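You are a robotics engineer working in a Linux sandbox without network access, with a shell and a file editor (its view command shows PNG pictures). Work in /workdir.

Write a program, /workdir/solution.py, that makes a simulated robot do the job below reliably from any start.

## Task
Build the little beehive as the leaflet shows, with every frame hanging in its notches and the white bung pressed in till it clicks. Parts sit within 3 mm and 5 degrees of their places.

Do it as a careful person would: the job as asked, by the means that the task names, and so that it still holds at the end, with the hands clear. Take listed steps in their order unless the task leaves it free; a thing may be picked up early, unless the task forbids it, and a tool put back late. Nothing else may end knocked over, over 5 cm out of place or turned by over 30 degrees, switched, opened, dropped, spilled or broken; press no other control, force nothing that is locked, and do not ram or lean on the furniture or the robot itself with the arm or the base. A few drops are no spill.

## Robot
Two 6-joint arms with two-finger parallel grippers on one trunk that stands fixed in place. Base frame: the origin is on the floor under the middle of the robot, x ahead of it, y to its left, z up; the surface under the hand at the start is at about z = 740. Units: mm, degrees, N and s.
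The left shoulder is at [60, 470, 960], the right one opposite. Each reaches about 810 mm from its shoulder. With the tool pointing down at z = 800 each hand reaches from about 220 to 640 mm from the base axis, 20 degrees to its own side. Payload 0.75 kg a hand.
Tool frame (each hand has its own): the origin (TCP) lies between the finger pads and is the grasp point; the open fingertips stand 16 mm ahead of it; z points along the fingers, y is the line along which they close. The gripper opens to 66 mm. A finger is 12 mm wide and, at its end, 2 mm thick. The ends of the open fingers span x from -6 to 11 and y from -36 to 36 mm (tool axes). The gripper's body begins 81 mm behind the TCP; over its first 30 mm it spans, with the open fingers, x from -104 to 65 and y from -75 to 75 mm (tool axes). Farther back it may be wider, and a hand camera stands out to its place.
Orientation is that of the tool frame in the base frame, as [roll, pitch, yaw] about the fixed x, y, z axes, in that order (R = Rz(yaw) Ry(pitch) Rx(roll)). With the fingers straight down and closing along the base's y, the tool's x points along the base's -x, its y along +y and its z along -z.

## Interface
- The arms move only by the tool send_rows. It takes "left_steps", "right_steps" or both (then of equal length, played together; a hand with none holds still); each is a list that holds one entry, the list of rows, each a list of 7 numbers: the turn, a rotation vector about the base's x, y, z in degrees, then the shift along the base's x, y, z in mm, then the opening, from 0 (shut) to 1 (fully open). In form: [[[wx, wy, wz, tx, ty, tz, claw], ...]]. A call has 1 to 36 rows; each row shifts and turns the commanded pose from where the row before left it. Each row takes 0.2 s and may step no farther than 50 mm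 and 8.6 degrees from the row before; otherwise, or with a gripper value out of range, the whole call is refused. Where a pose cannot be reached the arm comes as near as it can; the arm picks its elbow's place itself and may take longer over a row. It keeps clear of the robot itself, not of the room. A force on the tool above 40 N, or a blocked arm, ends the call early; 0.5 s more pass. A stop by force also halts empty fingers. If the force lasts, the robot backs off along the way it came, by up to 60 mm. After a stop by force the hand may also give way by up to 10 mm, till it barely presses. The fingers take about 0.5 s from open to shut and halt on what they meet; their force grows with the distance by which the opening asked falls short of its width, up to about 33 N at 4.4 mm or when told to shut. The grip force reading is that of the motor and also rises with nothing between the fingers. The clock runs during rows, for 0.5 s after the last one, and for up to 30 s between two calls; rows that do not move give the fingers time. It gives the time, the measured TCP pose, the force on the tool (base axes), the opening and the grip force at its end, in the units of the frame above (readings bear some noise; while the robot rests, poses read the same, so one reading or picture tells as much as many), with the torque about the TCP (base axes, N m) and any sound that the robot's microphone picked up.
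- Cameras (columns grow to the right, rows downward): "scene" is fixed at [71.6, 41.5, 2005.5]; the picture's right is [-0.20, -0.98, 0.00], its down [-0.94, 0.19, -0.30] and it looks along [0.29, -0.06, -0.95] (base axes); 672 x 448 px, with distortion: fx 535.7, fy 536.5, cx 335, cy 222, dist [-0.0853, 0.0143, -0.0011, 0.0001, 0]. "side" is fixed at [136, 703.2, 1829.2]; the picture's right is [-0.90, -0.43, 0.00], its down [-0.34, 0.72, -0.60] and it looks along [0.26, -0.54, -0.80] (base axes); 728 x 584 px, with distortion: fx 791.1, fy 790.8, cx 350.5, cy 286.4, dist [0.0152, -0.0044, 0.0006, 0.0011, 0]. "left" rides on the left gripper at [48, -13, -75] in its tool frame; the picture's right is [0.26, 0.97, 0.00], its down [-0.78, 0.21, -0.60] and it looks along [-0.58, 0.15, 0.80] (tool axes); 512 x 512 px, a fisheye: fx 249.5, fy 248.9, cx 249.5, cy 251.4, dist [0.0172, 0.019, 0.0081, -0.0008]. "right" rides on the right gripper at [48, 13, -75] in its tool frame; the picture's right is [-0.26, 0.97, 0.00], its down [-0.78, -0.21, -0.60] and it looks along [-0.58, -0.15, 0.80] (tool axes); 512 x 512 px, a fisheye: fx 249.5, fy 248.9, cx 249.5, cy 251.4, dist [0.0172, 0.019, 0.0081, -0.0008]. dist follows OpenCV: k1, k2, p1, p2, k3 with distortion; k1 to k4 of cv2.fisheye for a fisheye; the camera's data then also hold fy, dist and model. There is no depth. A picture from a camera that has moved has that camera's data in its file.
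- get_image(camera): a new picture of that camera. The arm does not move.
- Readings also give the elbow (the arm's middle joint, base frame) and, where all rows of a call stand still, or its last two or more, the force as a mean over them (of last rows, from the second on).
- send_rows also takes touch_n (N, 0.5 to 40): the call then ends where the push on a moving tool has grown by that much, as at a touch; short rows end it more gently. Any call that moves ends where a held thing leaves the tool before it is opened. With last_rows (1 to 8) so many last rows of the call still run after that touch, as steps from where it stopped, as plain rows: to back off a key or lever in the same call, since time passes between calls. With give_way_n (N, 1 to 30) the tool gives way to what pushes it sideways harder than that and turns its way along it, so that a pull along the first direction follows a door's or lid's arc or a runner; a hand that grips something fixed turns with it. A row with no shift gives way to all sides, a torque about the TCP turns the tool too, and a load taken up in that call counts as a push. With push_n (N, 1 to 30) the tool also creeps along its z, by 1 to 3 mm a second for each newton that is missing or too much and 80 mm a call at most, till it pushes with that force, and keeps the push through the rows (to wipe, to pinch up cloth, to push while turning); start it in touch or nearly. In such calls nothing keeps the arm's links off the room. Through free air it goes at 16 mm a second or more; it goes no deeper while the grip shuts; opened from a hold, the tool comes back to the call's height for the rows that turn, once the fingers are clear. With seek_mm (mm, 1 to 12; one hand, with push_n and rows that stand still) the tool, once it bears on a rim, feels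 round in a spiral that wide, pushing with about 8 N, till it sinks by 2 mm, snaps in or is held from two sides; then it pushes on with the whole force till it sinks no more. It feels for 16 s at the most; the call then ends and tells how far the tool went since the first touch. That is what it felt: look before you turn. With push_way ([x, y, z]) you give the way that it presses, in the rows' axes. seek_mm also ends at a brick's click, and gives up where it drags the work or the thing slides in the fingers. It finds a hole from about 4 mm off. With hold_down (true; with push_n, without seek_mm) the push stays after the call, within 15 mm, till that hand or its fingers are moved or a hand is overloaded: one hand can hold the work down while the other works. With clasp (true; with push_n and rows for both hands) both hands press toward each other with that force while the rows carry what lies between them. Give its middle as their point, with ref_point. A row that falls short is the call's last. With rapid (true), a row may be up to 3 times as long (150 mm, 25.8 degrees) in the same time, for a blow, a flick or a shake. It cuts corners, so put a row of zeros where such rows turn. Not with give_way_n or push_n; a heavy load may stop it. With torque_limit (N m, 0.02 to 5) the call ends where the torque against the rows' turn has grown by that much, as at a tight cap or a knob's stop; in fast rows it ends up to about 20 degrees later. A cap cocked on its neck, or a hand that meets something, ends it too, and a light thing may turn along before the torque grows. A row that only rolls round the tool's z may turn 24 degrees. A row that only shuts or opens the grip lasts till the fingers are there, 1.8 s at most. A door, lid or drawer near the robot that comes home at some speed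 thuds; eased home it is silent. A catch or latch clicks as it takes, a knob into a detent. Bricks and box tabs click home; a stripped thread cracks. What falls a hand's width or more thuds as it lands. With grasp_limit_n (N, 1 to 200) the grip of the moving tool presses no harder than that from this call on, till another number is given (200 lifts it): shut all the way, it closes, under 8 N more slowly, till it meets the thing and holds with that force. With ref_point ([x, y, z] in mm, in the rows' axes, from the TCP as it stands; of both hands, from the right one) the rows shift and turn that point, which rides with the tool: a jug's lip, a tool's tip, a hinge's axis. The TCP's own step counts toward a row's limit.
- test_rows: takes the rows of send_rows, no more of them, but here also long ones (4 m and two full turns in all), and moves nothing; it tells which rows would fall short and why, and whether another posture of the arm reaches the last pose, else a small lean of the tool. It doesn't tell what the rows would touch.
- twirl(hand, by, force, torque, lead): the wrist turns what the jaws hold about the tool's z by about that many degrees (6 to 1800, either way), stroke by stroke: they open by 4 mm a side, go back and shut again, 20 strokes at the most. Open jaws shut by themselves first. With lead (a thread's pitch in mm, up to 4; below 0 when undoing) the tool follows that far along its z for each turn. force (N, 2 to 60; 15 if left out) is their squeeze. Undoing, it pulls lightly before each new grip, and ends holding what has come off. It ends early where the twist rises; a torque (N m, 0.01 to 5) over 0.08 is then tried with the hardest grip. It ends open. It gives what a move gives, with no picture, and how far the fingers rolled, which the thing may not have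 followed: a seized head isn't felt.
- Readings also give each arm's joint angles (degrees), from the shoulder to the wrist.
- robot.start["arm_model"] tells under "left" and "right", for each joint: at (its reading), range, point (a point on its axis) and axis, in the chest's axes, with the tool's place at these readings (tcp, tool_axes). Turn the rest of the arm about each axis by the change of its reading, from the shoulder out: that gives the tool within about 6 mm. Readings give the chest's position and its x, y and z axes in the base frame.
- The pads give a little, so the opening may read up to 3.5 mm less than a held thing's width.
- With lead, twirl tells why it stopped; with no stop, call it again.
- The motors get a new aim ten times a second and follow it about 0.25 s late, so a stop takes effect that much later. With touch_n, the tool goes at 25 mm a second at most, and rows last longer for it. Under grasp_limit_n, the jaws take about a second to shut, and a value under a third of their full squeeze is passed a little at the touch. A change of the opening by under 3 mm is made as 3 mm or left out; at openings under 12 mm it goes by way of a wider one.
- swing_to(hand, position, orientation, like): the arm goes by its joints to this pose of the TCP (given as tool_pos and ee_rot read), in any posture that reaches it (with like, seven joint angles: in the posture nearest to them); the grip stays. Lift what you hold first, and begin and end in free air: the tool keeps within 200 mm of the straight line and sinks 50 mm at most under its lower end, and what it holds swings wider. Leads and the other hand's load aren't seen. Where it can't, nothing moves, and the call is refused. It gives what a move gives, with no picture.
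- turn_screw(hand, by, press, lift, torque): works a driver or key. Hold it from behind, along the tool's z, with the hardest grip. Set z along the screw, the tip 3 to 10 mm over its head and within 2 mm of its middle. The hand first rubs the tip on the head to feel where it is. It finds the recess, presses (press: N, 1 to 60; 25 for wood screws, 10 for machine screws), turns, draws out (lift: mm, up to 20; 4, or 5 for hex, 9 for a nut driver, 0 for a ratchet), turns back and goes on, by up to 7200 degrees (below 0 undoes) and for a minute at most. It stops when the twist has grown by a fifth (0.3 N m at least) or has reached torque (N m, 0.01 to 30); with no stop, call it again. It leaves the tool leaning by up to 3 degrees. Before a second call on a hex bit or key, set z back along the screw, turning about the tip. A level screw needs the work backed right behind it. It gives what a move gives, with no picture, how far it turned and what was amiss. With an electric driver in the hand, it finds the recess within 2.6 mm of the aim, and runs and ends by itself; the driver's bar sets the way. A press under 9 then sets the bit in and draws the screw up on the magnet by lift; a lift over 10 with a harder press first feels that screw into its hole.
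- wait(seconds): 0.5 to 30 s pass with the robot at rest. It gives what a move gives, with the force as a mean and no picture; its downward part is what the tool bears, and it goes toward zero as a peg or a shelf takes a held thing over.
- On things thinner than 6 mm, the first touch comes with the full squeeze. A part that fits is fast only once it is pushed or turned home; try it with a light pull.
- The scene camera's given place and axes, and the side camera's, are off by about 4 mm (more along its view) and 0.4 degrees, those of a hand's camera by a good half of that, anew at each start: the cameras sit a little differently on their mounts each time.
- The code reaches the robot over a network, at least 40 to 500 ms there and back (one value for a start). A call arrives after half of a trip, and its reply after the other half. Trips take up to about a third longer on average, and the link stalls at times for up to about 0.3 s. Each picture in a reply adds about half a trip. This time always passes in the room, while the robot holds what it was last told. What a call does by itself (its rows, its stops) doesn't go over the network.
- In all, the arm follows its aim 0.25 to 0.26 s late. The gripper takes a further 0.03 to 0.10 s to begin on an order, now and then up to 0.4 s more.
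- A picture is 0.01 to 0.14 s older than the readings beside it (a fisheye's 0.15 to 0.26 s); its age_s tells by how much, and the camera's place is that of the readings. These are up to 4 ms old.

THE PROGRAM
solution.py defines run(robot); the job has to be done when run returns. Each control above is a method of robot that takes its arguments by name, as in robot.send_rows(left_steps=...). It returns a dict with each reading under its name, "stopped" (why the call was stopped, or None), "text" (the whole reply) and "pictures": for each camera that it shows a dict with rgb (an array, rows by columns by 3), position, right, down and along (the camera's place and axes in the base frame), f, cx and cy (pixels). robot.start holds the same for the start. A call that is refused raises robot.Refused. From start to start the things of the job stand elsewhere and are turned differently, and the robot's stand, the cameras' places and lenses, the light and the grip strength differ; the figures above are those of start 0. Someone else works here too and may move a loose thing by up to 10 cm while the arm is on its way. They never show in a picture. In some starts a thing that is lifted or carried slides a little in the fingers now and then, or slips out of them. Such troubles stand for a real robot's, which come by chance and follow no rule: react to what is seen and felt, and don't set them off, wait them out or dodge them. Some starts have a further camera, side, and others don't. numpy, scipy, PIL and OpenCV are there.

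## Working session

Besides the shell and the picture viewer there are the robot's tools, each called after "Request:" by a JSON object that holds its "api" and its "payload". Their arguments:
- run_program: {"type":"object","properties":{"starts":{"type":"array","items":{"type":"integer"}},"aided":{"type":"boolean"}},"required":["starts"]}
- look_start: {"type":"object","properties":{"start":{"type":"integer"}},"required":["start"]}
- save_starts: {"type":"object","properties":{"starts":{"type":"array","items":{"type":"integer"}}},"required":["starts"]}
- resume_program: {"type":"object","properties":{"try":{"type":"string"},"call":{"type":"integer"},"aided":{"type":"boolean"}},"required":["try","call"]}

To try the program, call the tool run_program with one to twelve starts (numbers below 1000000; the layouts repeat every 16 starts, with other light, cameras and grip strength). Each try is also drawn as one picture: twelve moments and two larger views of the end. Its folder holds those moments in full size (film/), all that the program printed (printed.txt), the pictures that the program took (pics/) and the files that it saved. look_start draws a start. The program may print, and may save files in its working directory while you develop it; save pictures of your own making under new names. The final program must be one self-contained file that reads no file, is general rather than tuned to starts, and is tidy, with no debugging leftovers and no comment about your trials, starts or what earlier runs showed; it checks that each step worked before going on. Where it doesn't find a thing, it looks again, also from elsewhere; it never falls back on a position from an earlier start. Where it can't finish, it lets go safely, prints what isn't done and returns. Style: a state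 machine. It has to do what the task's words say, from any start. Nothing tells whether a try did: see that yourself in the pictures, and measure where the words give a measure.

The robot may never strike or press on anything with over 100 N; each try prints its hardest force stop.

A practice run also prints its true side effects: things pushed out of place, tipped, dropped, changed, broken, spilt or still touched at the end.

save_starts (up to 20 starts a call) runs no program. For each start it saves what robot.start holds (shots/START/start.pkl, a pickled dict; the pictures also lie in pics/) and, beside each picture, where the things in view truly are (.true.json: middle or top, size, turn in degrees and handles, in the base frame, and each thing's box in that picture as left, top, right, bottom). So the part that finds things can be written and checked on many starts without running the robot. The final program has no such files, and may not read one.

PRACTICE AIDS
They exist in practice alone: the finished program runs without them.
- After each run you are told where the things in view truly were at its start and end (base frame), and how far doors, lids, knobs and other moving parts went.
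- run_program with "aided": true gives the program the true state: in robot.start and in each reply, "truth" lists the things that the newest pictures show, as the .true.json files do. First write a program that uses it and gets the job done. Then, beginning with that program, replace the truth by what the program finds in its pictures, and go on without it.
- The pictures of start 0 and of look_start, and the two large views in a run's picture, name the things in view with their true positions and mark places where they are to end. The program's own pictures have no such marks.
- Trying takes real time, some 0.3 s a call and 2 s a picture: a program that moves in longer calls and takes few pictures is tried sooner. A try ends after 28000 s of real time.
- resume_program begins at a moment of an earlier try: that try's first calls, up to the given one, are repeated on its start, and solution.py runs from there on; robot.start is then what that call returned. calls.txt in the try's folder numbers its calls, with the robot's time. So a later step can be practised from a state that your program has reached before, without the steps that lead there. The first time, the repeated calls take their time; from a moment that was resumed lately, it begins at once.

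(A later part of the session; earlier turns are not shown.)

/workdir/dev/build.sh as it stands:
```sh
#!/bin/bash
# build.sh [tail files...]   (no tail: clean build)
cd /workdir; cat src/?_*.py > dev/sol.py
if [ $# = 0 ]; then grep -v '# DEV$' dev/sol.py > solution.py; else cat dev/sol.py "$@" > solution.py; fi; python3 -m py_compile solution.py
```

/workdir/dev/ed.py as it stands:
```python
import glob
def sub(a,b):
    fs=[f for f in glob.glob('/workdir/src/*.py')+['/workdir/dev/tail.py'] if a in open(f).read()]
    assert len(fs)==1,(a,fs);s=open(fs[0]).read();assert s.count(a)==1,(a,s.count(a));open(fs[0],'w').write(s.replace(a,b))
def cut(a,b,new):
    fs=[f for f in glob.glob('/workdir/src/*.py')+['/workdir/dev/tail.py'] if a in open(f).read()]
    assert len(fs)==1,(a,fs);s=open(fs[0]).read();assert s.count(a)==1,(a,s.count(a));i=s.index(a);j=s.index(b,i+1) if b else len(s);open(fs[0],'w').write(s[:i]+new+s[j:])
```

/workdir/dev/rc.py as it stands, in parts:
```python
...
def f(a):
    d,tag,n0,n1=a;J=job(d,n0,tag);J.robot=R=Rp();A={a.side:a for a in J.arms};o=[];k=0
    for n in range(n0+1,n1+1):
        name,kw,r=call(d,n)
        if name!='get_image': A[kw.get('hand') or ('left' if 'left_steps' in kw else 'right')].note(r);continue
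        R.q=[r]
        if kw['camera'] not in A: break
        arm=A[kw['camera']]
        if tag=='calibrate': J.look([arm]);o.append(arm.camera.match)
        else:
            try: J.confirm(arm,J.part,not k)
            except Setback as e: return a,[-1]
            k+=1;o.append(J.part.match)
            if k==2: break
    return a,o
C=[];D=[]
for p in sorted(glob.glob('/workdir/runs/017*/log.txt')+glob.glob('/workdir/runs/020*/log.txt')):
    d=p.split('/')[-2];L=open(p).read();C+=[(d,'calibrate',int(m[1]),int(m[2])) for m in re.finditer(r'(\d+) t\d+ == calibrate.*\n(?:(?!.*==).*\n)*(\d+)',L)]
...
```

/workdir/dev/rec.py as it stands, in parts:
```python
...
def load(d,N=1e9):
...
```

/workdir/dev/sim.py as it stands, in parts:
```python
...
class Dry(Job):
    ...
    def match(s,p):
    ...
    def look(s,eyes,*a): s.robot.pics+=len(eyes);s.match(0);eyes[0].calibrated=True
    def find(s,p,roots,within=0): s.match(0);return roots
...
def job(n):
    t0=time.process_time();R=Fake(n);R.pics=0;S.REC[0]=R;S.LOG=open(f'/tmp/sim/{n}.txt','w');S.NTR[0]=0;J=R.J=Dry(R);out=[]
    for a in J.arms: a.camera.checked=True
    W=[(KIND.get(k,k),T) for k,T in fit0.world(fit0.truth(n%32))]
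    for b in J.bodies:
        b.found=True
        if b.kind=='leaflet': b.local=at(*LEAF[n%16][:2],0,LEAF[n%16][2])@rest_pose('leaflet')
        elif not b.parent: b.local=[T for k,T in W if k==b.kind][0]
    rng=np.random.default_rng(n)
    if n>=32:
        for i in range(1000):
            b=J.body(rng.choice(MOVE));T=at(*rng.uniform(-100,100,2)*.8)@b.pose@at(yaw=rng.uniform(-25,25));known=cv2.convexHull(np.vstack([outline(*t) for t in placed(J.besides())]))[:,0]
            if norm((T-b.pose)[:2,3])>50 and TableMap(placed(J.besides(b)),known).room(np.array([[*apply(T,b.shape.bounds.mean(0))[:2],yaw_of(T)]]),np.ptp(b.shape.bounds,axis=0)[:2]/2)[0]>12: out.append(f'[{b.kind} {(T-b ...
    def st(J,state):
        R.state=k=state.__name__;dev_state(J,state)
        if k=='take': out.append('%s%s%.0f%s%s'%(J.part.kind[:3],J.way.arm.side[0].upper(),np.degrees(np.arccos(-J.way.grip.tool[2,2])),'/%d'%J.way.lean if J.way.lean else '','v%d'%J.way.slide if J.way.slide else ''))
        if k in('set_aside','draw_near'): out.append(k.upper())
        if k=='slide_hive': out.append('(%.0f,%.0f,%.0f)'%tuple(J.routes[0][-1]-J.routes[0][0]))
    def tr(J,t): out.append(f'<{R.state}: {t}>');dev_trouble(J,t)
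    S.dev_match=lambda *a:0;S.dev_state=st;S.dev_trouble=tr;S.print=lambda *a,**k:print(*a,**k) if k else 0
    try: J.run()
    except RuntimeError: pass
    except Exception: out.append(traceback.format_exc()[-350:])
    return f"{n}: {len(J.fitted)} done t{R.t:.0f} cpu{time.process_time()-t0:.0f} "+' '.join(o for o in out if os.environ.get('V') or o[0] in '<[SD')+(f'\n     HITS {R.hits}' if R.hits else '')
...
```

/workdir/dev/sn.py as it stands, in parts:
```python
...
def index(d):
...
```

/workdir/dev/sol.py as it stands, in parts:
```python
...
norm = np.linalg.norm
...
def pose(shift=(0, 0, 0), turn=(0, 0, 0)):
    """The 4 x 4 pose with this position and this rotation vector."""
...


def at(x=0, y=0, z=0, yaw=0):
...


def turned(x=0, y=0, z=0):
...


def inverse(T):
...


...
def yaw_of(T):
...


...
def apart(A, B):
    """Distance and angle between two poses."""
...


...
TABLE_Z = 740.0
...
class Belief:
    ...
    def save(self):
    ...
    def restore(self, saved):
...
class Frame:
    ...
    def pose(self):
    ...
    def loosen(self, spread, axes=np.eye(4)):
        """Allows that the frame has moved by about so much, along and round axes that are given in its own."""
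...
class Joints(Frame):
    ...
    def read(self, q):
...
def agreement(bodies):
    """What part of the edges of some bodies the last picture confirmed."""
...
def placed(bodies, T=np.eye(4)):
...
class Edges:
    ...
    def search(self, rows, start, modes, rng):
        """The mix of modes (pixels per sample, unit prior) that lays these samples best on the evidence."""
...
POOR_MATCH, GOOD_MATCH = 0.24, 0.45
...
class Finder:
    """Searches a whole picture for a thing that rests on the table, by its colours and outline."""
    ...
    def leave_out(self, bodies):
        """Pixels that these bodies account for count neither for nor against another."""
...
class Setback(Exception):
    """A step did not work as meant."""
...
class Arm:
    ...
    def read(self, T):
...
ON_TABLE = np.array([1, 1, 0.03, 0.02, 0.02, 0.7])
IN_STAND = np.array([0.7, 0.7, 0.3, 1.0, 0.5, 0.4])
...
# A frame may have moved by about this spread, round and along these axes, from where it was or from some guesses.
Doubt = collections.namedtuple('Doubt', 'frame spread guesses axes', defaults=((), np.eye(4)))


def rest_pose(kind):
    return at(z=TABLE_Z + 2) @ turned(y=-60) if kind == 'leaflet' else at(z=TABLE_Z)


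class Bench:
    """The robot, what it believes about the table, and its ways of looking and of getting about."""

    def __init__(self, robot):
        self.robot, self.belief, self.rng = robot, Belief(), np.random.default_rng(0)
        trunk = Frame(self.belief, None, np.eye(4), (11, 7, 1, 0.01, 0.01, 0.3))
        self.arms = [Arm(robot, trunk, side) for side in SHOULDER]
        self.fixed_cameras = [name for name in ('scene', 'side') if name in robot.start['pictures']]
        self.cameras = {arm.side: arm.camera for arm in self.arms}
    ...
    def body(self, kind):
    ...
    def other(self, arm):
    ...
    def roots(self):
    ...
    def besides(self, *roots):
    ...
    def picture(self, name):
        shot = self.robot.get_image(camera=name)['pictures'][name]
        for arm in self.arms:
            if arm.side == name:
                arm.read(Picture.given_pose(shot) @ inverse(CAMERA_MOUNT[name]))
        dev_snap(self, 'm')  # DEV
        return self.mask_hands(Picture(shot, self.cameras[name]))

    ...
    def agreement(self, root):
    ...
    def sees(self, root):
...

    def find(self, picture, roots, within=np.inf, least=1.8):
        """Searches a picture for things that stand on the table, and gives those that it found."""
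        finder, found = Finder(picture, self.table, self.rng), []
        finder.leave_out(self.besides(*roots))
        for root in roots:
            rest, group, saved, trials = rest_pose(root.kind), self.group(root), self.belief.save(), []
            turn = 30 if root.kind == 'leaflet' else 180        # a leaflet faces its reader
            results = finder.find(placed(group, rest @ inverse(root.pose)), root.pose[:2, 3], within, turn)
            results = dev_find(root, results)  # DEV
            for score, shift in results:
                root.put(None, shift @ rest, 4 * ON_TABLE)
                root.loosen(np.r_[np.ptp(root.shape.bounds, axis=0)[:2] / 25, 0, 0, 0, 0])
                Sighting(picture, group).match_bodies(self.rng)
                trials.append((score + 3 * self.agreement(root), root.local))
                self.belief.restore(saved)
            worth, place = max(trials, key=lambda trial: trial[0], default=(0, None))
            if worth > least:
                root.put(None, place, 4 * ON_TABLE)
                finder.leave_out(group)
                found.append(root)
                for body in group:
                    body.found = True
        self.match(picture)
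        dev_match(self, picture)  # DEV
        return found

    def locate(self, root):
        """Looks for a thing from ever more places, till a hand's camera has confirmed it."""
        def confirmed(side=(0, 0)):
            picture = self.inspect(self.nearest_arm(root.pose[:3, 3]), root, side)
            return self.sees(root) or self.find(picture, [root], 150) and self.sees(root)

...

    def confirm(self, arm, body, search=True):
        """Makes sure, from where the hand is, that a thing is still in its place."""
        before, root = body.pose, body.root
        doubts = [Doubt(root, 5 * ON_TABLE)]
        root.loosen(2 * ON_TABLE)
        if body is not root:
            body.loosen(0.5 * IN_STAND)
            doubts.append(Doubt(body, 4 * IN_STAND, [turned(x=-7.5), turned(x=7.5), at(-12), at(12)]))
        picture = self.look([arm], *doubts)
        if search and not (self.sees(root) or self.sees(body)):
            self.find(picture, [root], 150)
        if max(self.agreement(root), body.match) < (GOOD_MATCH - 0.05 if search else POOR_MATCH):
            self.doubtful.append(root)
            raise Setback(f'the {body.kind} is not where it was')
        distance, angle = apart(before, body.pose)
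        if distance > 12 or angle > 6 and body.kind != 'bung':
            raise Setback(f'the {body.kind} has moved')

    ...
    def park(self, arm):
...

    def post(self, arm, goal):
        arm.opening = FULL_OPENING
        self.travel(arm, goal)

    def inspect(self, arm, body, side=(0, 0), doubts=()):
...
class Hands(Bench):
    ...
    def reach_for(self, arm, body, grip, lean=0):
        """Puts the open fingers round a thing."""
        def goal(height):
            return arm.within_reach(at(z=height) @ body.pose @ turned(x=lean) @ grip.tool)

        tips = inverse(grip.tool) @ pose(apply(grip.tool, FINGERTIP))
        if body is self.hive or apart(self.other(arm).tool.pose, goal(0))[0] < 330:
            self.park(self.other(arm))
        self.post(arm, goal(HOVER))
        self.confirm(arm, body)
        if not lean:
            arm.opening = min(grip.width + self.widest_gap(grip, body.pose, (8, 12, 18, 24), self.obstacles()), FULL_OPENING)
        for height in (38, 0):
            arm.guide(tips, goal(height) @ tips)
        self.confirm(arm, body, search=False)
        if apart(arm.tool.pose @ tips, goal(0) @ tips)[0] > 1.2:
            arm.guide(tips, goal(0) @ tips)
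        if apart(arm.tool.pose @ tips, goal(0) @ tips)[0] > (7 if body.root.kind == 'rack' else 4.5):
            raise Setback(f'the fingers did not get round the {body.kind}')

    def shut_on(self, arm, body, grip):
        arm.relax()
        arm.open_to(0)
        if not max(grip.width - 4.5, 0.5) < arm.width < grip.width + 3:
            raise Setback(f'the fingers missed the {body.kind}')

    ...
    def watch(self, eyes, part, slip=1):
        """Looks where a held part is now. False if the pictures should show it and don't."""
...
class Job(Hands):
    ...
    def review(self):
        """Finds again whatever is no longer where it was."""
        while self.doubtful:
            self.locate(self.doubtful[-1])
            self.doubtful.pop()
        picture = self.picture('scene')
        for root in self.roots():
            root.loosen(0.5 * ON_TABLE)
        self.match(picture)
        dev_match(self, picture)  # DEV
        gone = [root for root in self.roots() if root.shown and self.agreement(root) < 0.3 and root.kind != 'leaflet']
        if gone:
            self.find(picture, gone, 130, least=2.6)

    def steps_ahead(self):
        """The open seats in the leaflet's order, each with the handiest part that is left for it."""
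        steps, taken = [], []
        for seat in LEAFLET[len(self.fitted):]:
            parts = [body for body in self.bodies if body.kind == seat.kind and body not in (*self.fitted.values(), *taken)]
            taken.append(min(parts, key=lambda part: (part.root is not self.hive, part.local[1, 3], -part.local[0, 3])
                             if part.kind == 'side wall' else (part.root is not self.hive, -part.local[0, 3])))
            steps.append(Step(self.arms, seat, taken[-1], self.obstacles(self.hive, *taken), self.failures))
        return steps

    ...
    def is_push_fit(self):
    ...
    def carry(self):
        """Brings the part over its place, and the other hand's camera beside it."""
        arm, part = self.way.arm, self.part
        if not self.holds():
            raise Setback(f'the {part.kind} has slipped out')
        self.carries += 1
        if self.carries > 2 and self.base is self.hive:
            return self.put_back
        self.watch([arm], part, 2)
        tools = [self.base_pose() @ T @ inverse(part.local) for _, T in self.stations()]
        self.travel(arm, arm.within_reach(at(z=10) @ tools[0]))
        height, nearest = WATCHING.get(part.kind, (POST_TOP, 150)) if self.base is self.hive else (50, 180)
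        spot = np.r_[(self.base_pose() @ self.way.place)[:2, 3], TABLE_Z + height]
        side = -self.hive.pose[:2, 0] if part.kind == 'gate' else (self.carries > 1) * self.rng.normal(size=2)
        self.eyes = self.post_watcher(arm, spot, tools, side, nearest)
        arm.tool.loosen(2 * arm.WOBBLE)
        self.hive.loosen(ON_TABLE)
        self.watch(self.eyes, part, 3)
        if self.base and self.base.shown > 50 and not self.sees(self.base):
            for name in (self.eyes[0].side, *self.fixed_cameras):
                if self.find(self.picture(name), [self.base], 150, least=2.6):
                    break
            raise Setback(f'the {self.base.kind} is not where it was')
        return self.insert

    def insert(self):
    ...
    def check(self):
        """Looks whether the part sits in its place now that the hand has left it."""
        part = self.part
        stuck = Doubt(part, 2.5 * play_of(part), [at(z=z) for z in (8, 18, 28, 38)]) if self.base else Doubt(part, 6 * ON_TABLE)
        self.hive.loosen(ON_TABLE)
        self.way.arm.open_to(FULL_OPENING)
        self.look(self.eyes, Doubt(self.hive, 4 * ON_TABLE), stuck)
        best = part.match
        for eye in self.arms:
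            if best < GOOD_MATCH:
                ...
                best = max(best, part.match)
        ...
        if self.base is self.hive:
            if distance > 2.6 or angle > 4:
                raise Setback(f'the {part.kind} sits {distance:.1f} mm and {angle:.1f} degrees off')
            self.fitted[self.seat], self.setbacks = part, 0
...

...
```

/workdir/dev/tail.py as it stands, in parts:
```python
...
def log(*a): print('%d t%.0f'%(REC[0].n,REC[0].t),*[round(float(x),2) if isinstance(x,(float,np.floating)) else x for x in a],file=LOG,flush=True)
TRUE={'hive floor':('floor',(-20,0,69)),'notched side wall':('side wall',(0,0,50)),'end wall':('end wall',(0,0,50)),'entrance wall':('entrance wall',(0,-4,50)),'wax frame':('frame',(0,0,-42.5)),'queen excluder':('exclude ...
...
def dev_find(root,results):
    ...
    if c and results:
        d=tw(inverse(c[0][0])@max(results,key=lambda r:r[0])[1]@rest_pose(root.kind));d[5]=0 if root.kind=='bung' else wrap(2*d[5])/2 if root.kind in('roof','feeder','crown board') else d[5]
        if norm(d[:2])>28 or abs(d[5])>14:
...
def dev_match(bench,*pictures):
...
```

```bash
cd /workdir/dev; grep -v "steer" ../runs/022_start152/log.txt | tail -22 | cut -c1-190; echo; grep -v "steer\|look" ../runs/022_start152/log.txt | grep -A14 "CHAOS shove cradle" | head -16 | cut -c1-120
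```

```text
499 t997 CHECK excluder [-0.9  0.2 -0.6 -0.1 -0.0  0.6] T-B [ 0.1 -0.9  0.6] tilt 0
499 t997 == choose excluder 
500 t997   look scene.7 lea1.0 roo.5 rac.8 sid.8 sid.7 end.7 ent.7 cra.8 fra.9 fra.7 fra.6 fra.5 cro.9 fee.6 flo.7 blo.9 bun.8
500 t997 plan 3 [ 515.1   63.4 -104.8] cro->(505,-17,-120)
500 t997 == take frame left grip [ -0.0 -32.2   7.0] tilt 20 lean 0 slide 0.0 cost 0.4
500 t997 TROUBLE CHAOS shove cradle [-7.3 73.0]
502 t1007   look left.3 lea.8 rac.5 sid.8 cra.0 fra.5 fra.0 fra.0 fra.1 flo.4 blo.6
502 t1007 TROUBLE the frame has moved
502 t1007 == recover frame 
508 t1020 == choose frame 
509 t1020   look scene.6 lea1.0 roo.5 rac.8 sid.9 sid.8 end.5 ent.7 cra.1 fra.4 fra.0 fra.0 exc.8 cro.9 fee.6 flo.7 blo.9 bun.7
509 t1020   look scene.7 lea1.0 roo.5 rac.8 sid.9 sid.8 end.5 ent.7 cra.6 fra.1 fra.7 fra.7 fra.8 exc.9 cro.9 fee.6 flo.7 blo.9 bun.7
509 t1020 == draw_near frame 
509 t1020 TROUBLE no hand reaches the frame
509 t1020 == recover frame 
515 t1034 == choose frame 
516 t1034   look scene.7 lea1.0 roo.5 rac.8 sid.9 sid.8 end.5 ent.7 cra.6 fra.1 fra.7 fra.7 fra.8 exc.9 cro.9 fee.6 flo.7 blo.9 bun.7
516 t1034 == draw_near frame 
516 t1034 TROUBLE no hand reaches the frame
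516 t1034 == recover frame 
522 t1046 == finish frame 
524 t1058 END cpu 132.61

411 t816 TROUBLE CHAOS shove cradle [ 1.5 58.0]
414 t835 TROUBLE the excluder has moved
414 t835 == recover excluder 
417 t843 == choose excluder 
418 t843 plan 4 [ 515.0   63.4 -104.6] cro->(505,-17,-120)
418 t843 == take excluder left grip [ -0.0 -34.9   5.6] tilt 30 lean 0 slide 0.0 cost 0.2
429 t870 TROUBLE the fingers missed the excluder
429 t870 == recover excluder 
432 t875 == choose excluder 
433 t875 plan 4 [ 515.0   63.4 -104.6] cro->(505,-17,-120)
433 t875 == take excluder left grip [ -0.0 -14.9   5.6] tilt 30 lean 0 slide 0.0 cost 0.1
448 t906 == carry excluder 
448 t906 TROUBLE CHAOS drop excluder
450 t910 TROUBLE left the tool
450 t910 == recover excluder 
--
```

```bash
cd /workdir/dev; n=$(grep "== take roof" ../runs/022_start147/log.txt | head -1 | cut -d' ' -f1); ./lg 022_start147 $n 860 | cut -c1-112 | sed -E 's/ tilt.*//' | head -34;  ./lg '022*' | sed -E 's/<[^>]*>//g; s/[0-9]+://g; s/SLIDE_H/H/g; s/ +/ /g' | cut -c1-260
```

```text
708 plan 0 [445.6 -5.1 -116.6]
708 == take roof right grip [2.8 .0 57.3]
725 == carry roof
725 TROUBLE CHAOS drop roof
727 TROUBLE left the tool
727 == recover roof
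735 == follow_fall roof
735 == seek roof
737 == choose roof
738 plan 0 [445.6 -4.9 -116.6]
738 == take roof right grip [-2.8 .0 57.3]
750 == carry roof
750 TROUBLE CHAOS shove floor [35.0 -62.2]
759 BADFIND floor [.35, .33, .32, .32] [8.4 6.1 .0 .0 .0 179.1]
759 TROUBLE the floor is not where it was
759 == recover roof
764 == carry roof
768 == insert roof
770 z50 [1.0 -.0 -.2 -.1 .1 -.0] hand [1.1 -.1 .0] Fz -3.7 T-B [39.5 58.4 -.8]
773 z36 [-.3 -.9 -.6 .3 .5 .1] hand [1.1 -.1 .0] Fz -2.8 T-B [39.7 59.1 -.4]
777 z50 [5.6 -.3 2.6 -.2 -5.9 -.3] hand [.6 -.9 6.0] Fz -8.0 T-B [38.7 59.3 -1.5]
779 z50 [-.7 .3 -.1 .0 .1 .0] hand [.6 -.8 5.9] Fz -7.1 T-B [38.6 58.9 -.9]
784 z36 [-.9 -.8 .6 -.3 -.2 .0] hand [.7 -.8 5.8] Fz -3.0 T-B [39.5 58.9 -1.6]
788 z50 [4.7 -1.2 .4 -.4 -5.7 -.3] hand [.3 -.6 11.6] Fz -7.5 T-B [40.1 59.0 -.3]
788 TROUBLE the roof does not go in
788 == recover roof
790 == carry roof
790 == put_back roof
790 == carry roof
795 == insert roof
799 z16 [-.2 .5 -.3 -.1 .3 .1] hand [.3 -.6 11.5] Fz -2.0 T-B [11.7 109.4 -.5]
802 z1 [.6 -.9 1.0 -.1 .1 -.0] hand [.4 -.6 11.5] Fz -2.6 T-B [10.9 109.5 -.9]
802 == release roof
805 == check roof
022_start sidL60x11 H sidL20x7 endL40x8 entL20x7 gatL20x10 feeR10x5 excL30x4 fraL30x2 fraL20x5 fraL20x5 fraL20x6 599BADFIND:block croR20x4 bunR10x3 rooR20 rooR20 759BADFIND:floor x6 PUT_BACx2 rooR20x5 FINISH END 858 t1646 cpu167
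022_start H sidL40 x7 H sidL20x7 endL40 169BADFIND:rack endL40x9 entL20 234BADFIND:rack entL20x8 gatL20x14 feeR20 feeR30 x6 excL30x5 fraL20x5 fraL20x4 fraL20x5 fraL20x4 croR20x4 bunL50 H bunL40 H bunL40x6 rooR10 rooR10 rooR20x5 FINISH END 991 t1784 cpu187
022_start H sidL40x9 H sidL30x8 endL30x9 entL20x6 gatL20 gatL30x7 feeR20 feeR20x5 excL20 443BADFIND:cradle excL20 excL20 excL20x6 fraL20 x6 fraL20x4 fraL10x6 fraL10x4 croR30 croR30x7 bunR30x5 rooR30x1 FINISH END 897 t1628 cpu180
022_start H sidL40 43BADFIND:rack sidL40x7 H sidL20x7 endL40x8 entL20x8 gatL20x3 feeR30 feeR20x6 excL30 excL30 excL30 excL40x4 fraL20 DRAW_NE DRAW_NE FINISH END 524 t1058 cpu133
022_start H H sidL50 68BADFIND:rack sidL50x8 H sidL20x9 endL40 endL40x7 entL20 entL20x9 gatL20x7 feeR20x6 excL30x4 fraL20 fraL20x4 fraL20x4 fraL20x5 fraL10x4 croR30 croR30x4 bunR10 bunR10x1 rooR30 rooR30x4 FINISH END 892 t1675 cpu167
022_start H sidL60x8 sidL40x7 H H endL40x8 entL50x7 gatR20 gatR30 x6 feeL30 439BADFIND:feeder 441BADFIND:feeder 443BADFIND:feeder 446BADFIND:feeder 449BADFIND:feeder 451BADFIND:feeder 455BADFIND:feeder 457BADFIND:feeder 459BADFIND:feeder 461BADFIND:feeder 477B
```

```bash
cd /workdir/dev; export OMP_NUM_THREADS=1 OPENBLAS_NUM_THREADS=1; grep -c snap ../runs/022*/log.txt | tr '\n' ' '; grep -h "CHECK bung" ../runs/022_start154/log.txt | cut -c1-100; python3 - <<'E'
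from ed import *
cut("    def find(self, picture, roots, within=np.inf, least=1.8):","            results = dev_find(root, results)",'''    def find(self, picture, roots, search=ANYWHERE):
        """Searches a picture for things that stand on the table, and gives those that it found."""
        finder, found = Finder(picture, self.table, self.rng), []
        finder.leave_out(self.besides(*roots))
        for root in roots:
            rest, group, saved, trials = rest_pose(root), self.group(root), self.belief.save(), []
            turn = 30 if root.kind == 'leaflet' else search.turn        # a leaflet faces its reader
            results = finder.find(placed(group, rest @ inverse(root.pose)), root.pose[:2, 3], search.distance, turn)
''')
sub("            if worth > least:","            if worth > search.least:")
cut("def rest_pose(kind):","class Bench:",'''# How far from where it was, and how much turned, a thing is searched for, and what a find must be worth.
Search = collections.namedtuple('Search', 'distance turn least')
ANYWHERE, ROUND_ABOUT, SHIFTED = Search(np.inf, 180, 1.8), Search(150, 180, 1.8), Search(140, 60, 2.6)


def rest_pose(body):
    return at(z=TABLE_Z + 2) @ turned(y=-60) if body.kind == 'leaflet' else at(z=TABLE_Z, yaw=yaw_of(body.pose))


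''')
sub("defaults=((), np.eye(4)))\n\n\n# How far","defaults=((), np.eye(4)))\n\n# How far")
sub("@rest_pose(root.kind))","@rest_pose(root))")
sub("return self.sees(root) or self.find(picture, [root], 150) and self.sees(root)","return self.sees(root) or self.find(picture, [root], ROUND_ABOUT) and self.sees(root)")
cut("    def confirm(self, arm, body, search=True):","        distance, angle = apart(before, body.pose)",'''    def confirm(self, arm, body, least=GOOD_MATCH - 0.05):
        """Makes sure, from where the hand is, that a thing is still in its place."""
        saved, before, root = self.belief.save(), body.pose, body.root
        doubts = [Doubt(root, 5 * ON_TABLE)]
        root.loosen(2 * ON_TABLE)
        if body is not root:
            body.loosen(0.5 * IN_STAND)
            doubts.append(Doubt(body, 4 * IN_STAND, [turned(x=-7.5), turned(x=7.5), at(-12), at(12)]))
        self.look([arm], *doubts)
        if max(self.agreement(root), body.match) < least or root.shown > 50 and root.match < least / 2:
            self.belief.restore(saved)
            self.doubtful.append(root)
            raise Setback(f'the {body.kind} is not where it was')
''')
sub("self.confirm(arm, body, search=False)","self.confirm(arm, body, POOR_MATCH)")
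sub("""            raise Setback(f'the fingers missed the {body.kind}')""","""            self.doubtful.append(body.root)
            raise Setback(f'the fingers missed the {body.kind}')""")
cut("        while self.doubtful:\n            self.locate(self.doubtful[-1])","    def steps_ahead(",'''        for arm in self.arms * bool(self.doubtful):
            self.park(arm)
        picture = self.picture('scene')
        for root in self.roots():
            root.loosen(0.5 * ON_TABLE)
        self.match(picture)
        dev_match(self, picture)  # DEV
        gone = [root for root in self.roots()
                if root in self.doubtful or root.shown and self.agreement(root) < 0.3 and root.kind != 'leaflet']
        if gone:
            self.doubtful += [root for root in self.find(picture, gone, SHIFTED) if root not in self.doubtful]
        while self.doubtful and all(arm.calibrated for arm in self.arms):
            self.locate(self.doubtful[-1])
            self.doubtful.pop()

''')
sub("        for arm in self.arms * bool(self.doubtful):\n            self.park(arm)\n","        if self.doubtful:\n            self.park_both()\n")
sub("""            for arm in self.arms:
                self.park(arm)
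            if self.find(self.picture(name)""","""            self.park_both()
            if self.find(self.picture(name)""")
sub("""        for arm in self.arms:
            self.park(arm)
        return None""","""        self.park_both()
        return None""")
sub("    def post(self, arm, goal):","""    def park_both(self):
        for arm in self.arms:
            self.park(arm)

    def post(self, arm, goal):""")
cut("        self.watch(self.eyes, part, 3)\n","        return self.insert\n",'''        saved = self.belief.save()
        self.watch(self.eyes, part, 3)
        if self.base and self.base.shown > 50 and not self.sees(self.base):
            self.belief.restore(saved)
            self.park_both()
            if not any(self.find(self.picture(name), [self.base], SHIFTED) for name in self.fixed_cameras):
                self.find(self.inspect(self.other(arm), self.base), [self.base], SHIFTED)
            raise Setback(f'the {self.base.kind} is not where it was')
''')
E
sed -i "s/rest_pose('leaflet')/rest_pose(b)/" sim.py; sed -i "s/J.confirm(arm,J.part,not k)/J.confirm(arm,J.part,(.4,.24)[k])/; s/o.append(J.part.match)/o.append(J.part.root.match if J.part.root.shown>50 else 1)/; s/runs\/017\*/runs\/021*/" rc.py; ./build.sh dev/tail.py; python3 rc.py pass
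```

```text
../runs/022_start147/log.txt:1 ../runs/022_start148/log.txt:1 ../runs/022_start150/log.txt:1 ../runs/022_start152/log.txt:0 ../runs/022_start154/log.txt:1 ../runs/022_start155/log.txt:0 810 t1509 CHECK bung [-0.1 -2.1  5.8  0.2 -0.2 -0.0] T-B [-0.4 -1.1  1.2] tilt 1
834 t1555 CHECK bung [-0.5 -0.2  2.1 -1.3 -0.5 -0.0] T-B [-0.3 -0.5 -2.1] tilt 0
pass calibrate 104 [ 0.0  0.0 49.0 76.7] 103:4=0.00 110:4=0.00 98:4=0.40 117:4=0.54 105:4=0.56 99:4=0.58
pass take 714 [-100.0   62.4   70.6   84.3] 103:355=-1.00 128:806=-1.00 135:336=-1.00 142:771=-1.00 117:1004=0.48 117:1300=0.53
```

```bash
cd /workdir/dev; export OMP_NUM_THREADS=1 OPENBLAS_NUM_THREADS=1; python3 - <<'E'
from ed import *
sub("root.match < least / 2:","root.match < least - 0.1:")
sub("""            self.park_both()
            if not any(self.find(self.picture(name), [self.base], SHIFTED) for name in self.fixed_cameras):
                self.find(self.inspect(self.other(arm), self.base), [self.base], SHIFTED)
""","""            for name in (self.eyes[0].side, *self.fixed_cameras):
                if self.find(self.picture(name), [self.base], SHIFTED):
                    break
""")
sub("""            if distance > 2.6 or angle > 4:
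""","""            clicked_in = self.is_push_fit() and self.way.arm.clicks
            if distance > (5 if clicked_in else 2.6) or angle > (7 if clicked_in else 4):
""")
E
./build.sh dev/tail.py; cat > sl.py <<'E'
"""true slides of carried things in the hand: change of distance part middle - tcp along the vertical, between calls"""
from sn import *
import glob,re,multiprocessing as mp
def f(p):
    d=p.split('/')[-2];o=[];L=open(p).read();st={int(m[1]):(m[2],m[3].strip(),m[4]) for m in re.finditer(r'(?m)^(\d+) t\d+ == (\w+) ([a-z ]*?)(?: (left|right) grip| $)',L)};cur=None;side=None;last=None
    fh=open(f'/workdir/runs/{d}/rec.pkl','rb')
    for n in range(len(index(d))-1):
        k,kw,r=pickle.load(fh);cur=st.get(n-1,cur)
        if cur and cur[2]: side=cur[2]
        if not cur or cur[0] not in('carry','insert'): last=None;continue
        if isinstance(r,str) or k!='send_rows' or side+'_steps' not in kw: continue
        c=[np.array(t['centre'])-r[side+'_tool_pos'] for t in r.get('truth',[]) if TRUE.get(t['name'],[0])[0]==cur[1]]
        c=[v for v in c if norm(v)<110]
        if not c: continue
        v=min(c,key=norm)
        if last is not None and v[2]-last[2]<-2.8: o.append(f'{n}:{cur[0][0]}.{cur[1][:3]}{v[2]-last[2]:.0f}')
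        last=v
    return d,o
for d,o in mp.Pool(2).map(f,sorted(sum((glob.glob(f'/workdir/runs/{a}/log.txt') for a in sys.argv[1:]),[]))):
    if o: print(d,*o[:12])
E
python3 - <<'E'
import glob,re,numpy as np
for p in sorted(glob.glob('../runs/017*/log.txt')+glob.glob('../runs/02[01]*/log.txt')):
    o='';first=0
    for l in open(p):
        m=re.match(r'(\d+) t\d+ == take (\w+)',l)
        if m: k=m[2][:3];first=1
        m=re.search(r'hand \[([^\]]*)\]',l)
        if m and first:
            h=np.array(m[1].split(),float);first=0
            if h[1]>2.2: o+=f' {k}{np.hypot(*h[:2]):.0f}'
    if o: print(p.split('/')[2][9:],o,end='; ')
E
```

```text
76  fee3 sid3 ent4; 103  fee4; 105  ent4; 117  roo2; 120  sid3; 96  fee3; 97  cro5 roo7 roo4; 99  roo3; 137  sid6 sid6 roo5; 138  sid3 end6 ent4 fra4 roo6; 139  cro6; 141  fra4; 142  bun3; 
```

```bash
cd /workdir; grep -n "axes\b" src/[gh]*.py src/k*.py | cut -c1-140; cat src/h_plan.py | sed -n '/^class Step/,/^class TableMap/p' | head -60
```

```text
src/g_grips.py:13:        self.kind, self.axes, self.poses = kind, place, [place @ turned(z=yaw) for yaw in yaws]
src/g_grips.py:20:        return [(s, self.axes @ at(side * s.along, 0, s.height) @ turned(y=side * s.lean) @ inverse(self.axes) @ place)
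src/g_grips.py:84:    """Where the tool is in a thing's axes while it holds the thing, with the fingers shut on it or loosely round it."""
src/h_plan.py:46:        axes = [axis + value - axis[abs(axis - value).argmin()] for axis, value in zip(self.AXES, start)]
src/h_plan.py:47:        stands = np.stack(np.meshgrid(*axes, indexing='ij'), -1)
class Step:
    """A part, its seat, and the ways in which the arms can take it there past some obstacles."""

    def __init__(self, arms, seat, part, obstacles, failures):
        self.seat, self.part, self.obstacles = seat, part, obstacles
        picks = [picks_of(arm, part, obstacles) for arm in arms]
        self.too_far = not any(grip in pick for pick in picks for grip, *_ in ways_into(seat))
        if self.too_far:        # it will be drawn nearer first
            nearest = min(arms, key=lambda arm: apart(arm.shoulder.pose, part.pose)[0])
            picks = [dict.fromkeys(grips_of(part.kind) if arm is nearest else [], (0, 0)) for arm in arms]
        ways = [[Way(arm, grip, pick[grip][1], place, slide, cost + pick[grip][0] + failures[arm, grip])
                 for grip, place, slide, cost in ways_into(seat) if grip in pick] for arm, pick in zip(arms, picks)]
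        self.reaches = [Reach(arm, seat, own) for arm, own in zip(arms, ways) if own]

    def cost(self, stands):
        return np.min([reach.cost(stands) for reach in self.reaches], 0)

    def best(self, hive):
        """The cheapest way that is free with the hive at this pose, and its cost."""
        built = [(shape, hive @ T) for shape, T in self.seat.hive]
        for cost, way in sorted((priced for reach in self.reaches for priced in reach.priced(hive)), key=lambda p: p[0]):
            if (cost < np.inf and way.grip.room(hive @ at(z=way.slide) @ way.place, self.obstacles, 8) > 5
                    and (self.too_far or self.part.root.kind == 'floor' or way.grip.room(self.part.pose, built, 24) > 5
                         and way.grip.room(at(z=HOVER) @ self.part.pose, built, FULL_OPENING) > 5)):
                return cost, way
        return np.inf, None
```

```bash
cd /workdir; ls; wc -l src/*; cat dev/build.sh; cat dev/resume.txt | head -3; ls runs | tail -30
```

```text
__pycache__
dev
pics
runs
shots
solution.py
src
start0
    88 src/a_base.py
   194 src/b_kit.py
   160 src/c_belief.py
   307 src/d_sight.py
   137 src/e_find.py
   257 src/f_arm.py
   154 src/g_grips.py
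   162 src/h_plan.py
   304 src/i_bench.py
   154 src/j_hands.py
   355 src/k_job.py
  2272 total
#!/bin/bash
# build.sh [tail files...]   (no tail: clean build)
cd /workdir; cat src/?_*.py > dev/sol.py
if [ $# = 0 ]; then grep -v '# DEV$' dev/sol.py > solution.py; else cat dev/sol.py "$@" > solution.py; fi; python3 -m py_compile solution.py
017_start69/choose0784
J.presses=0
020_start100
020_start102
020_start103
020_start105
020_start109
020_start110
020_start117
020_start120
020_start96
020_start97
020_start98
020_start99
021_start128
021_start129
021_start130
021_start133
021_start135
021_start137
021_start138
021_start139
021_start140
021_start141
021_start142
021_start143
022_start147
022_start148
022_start150
022_start152
022_start154
022_start155
```

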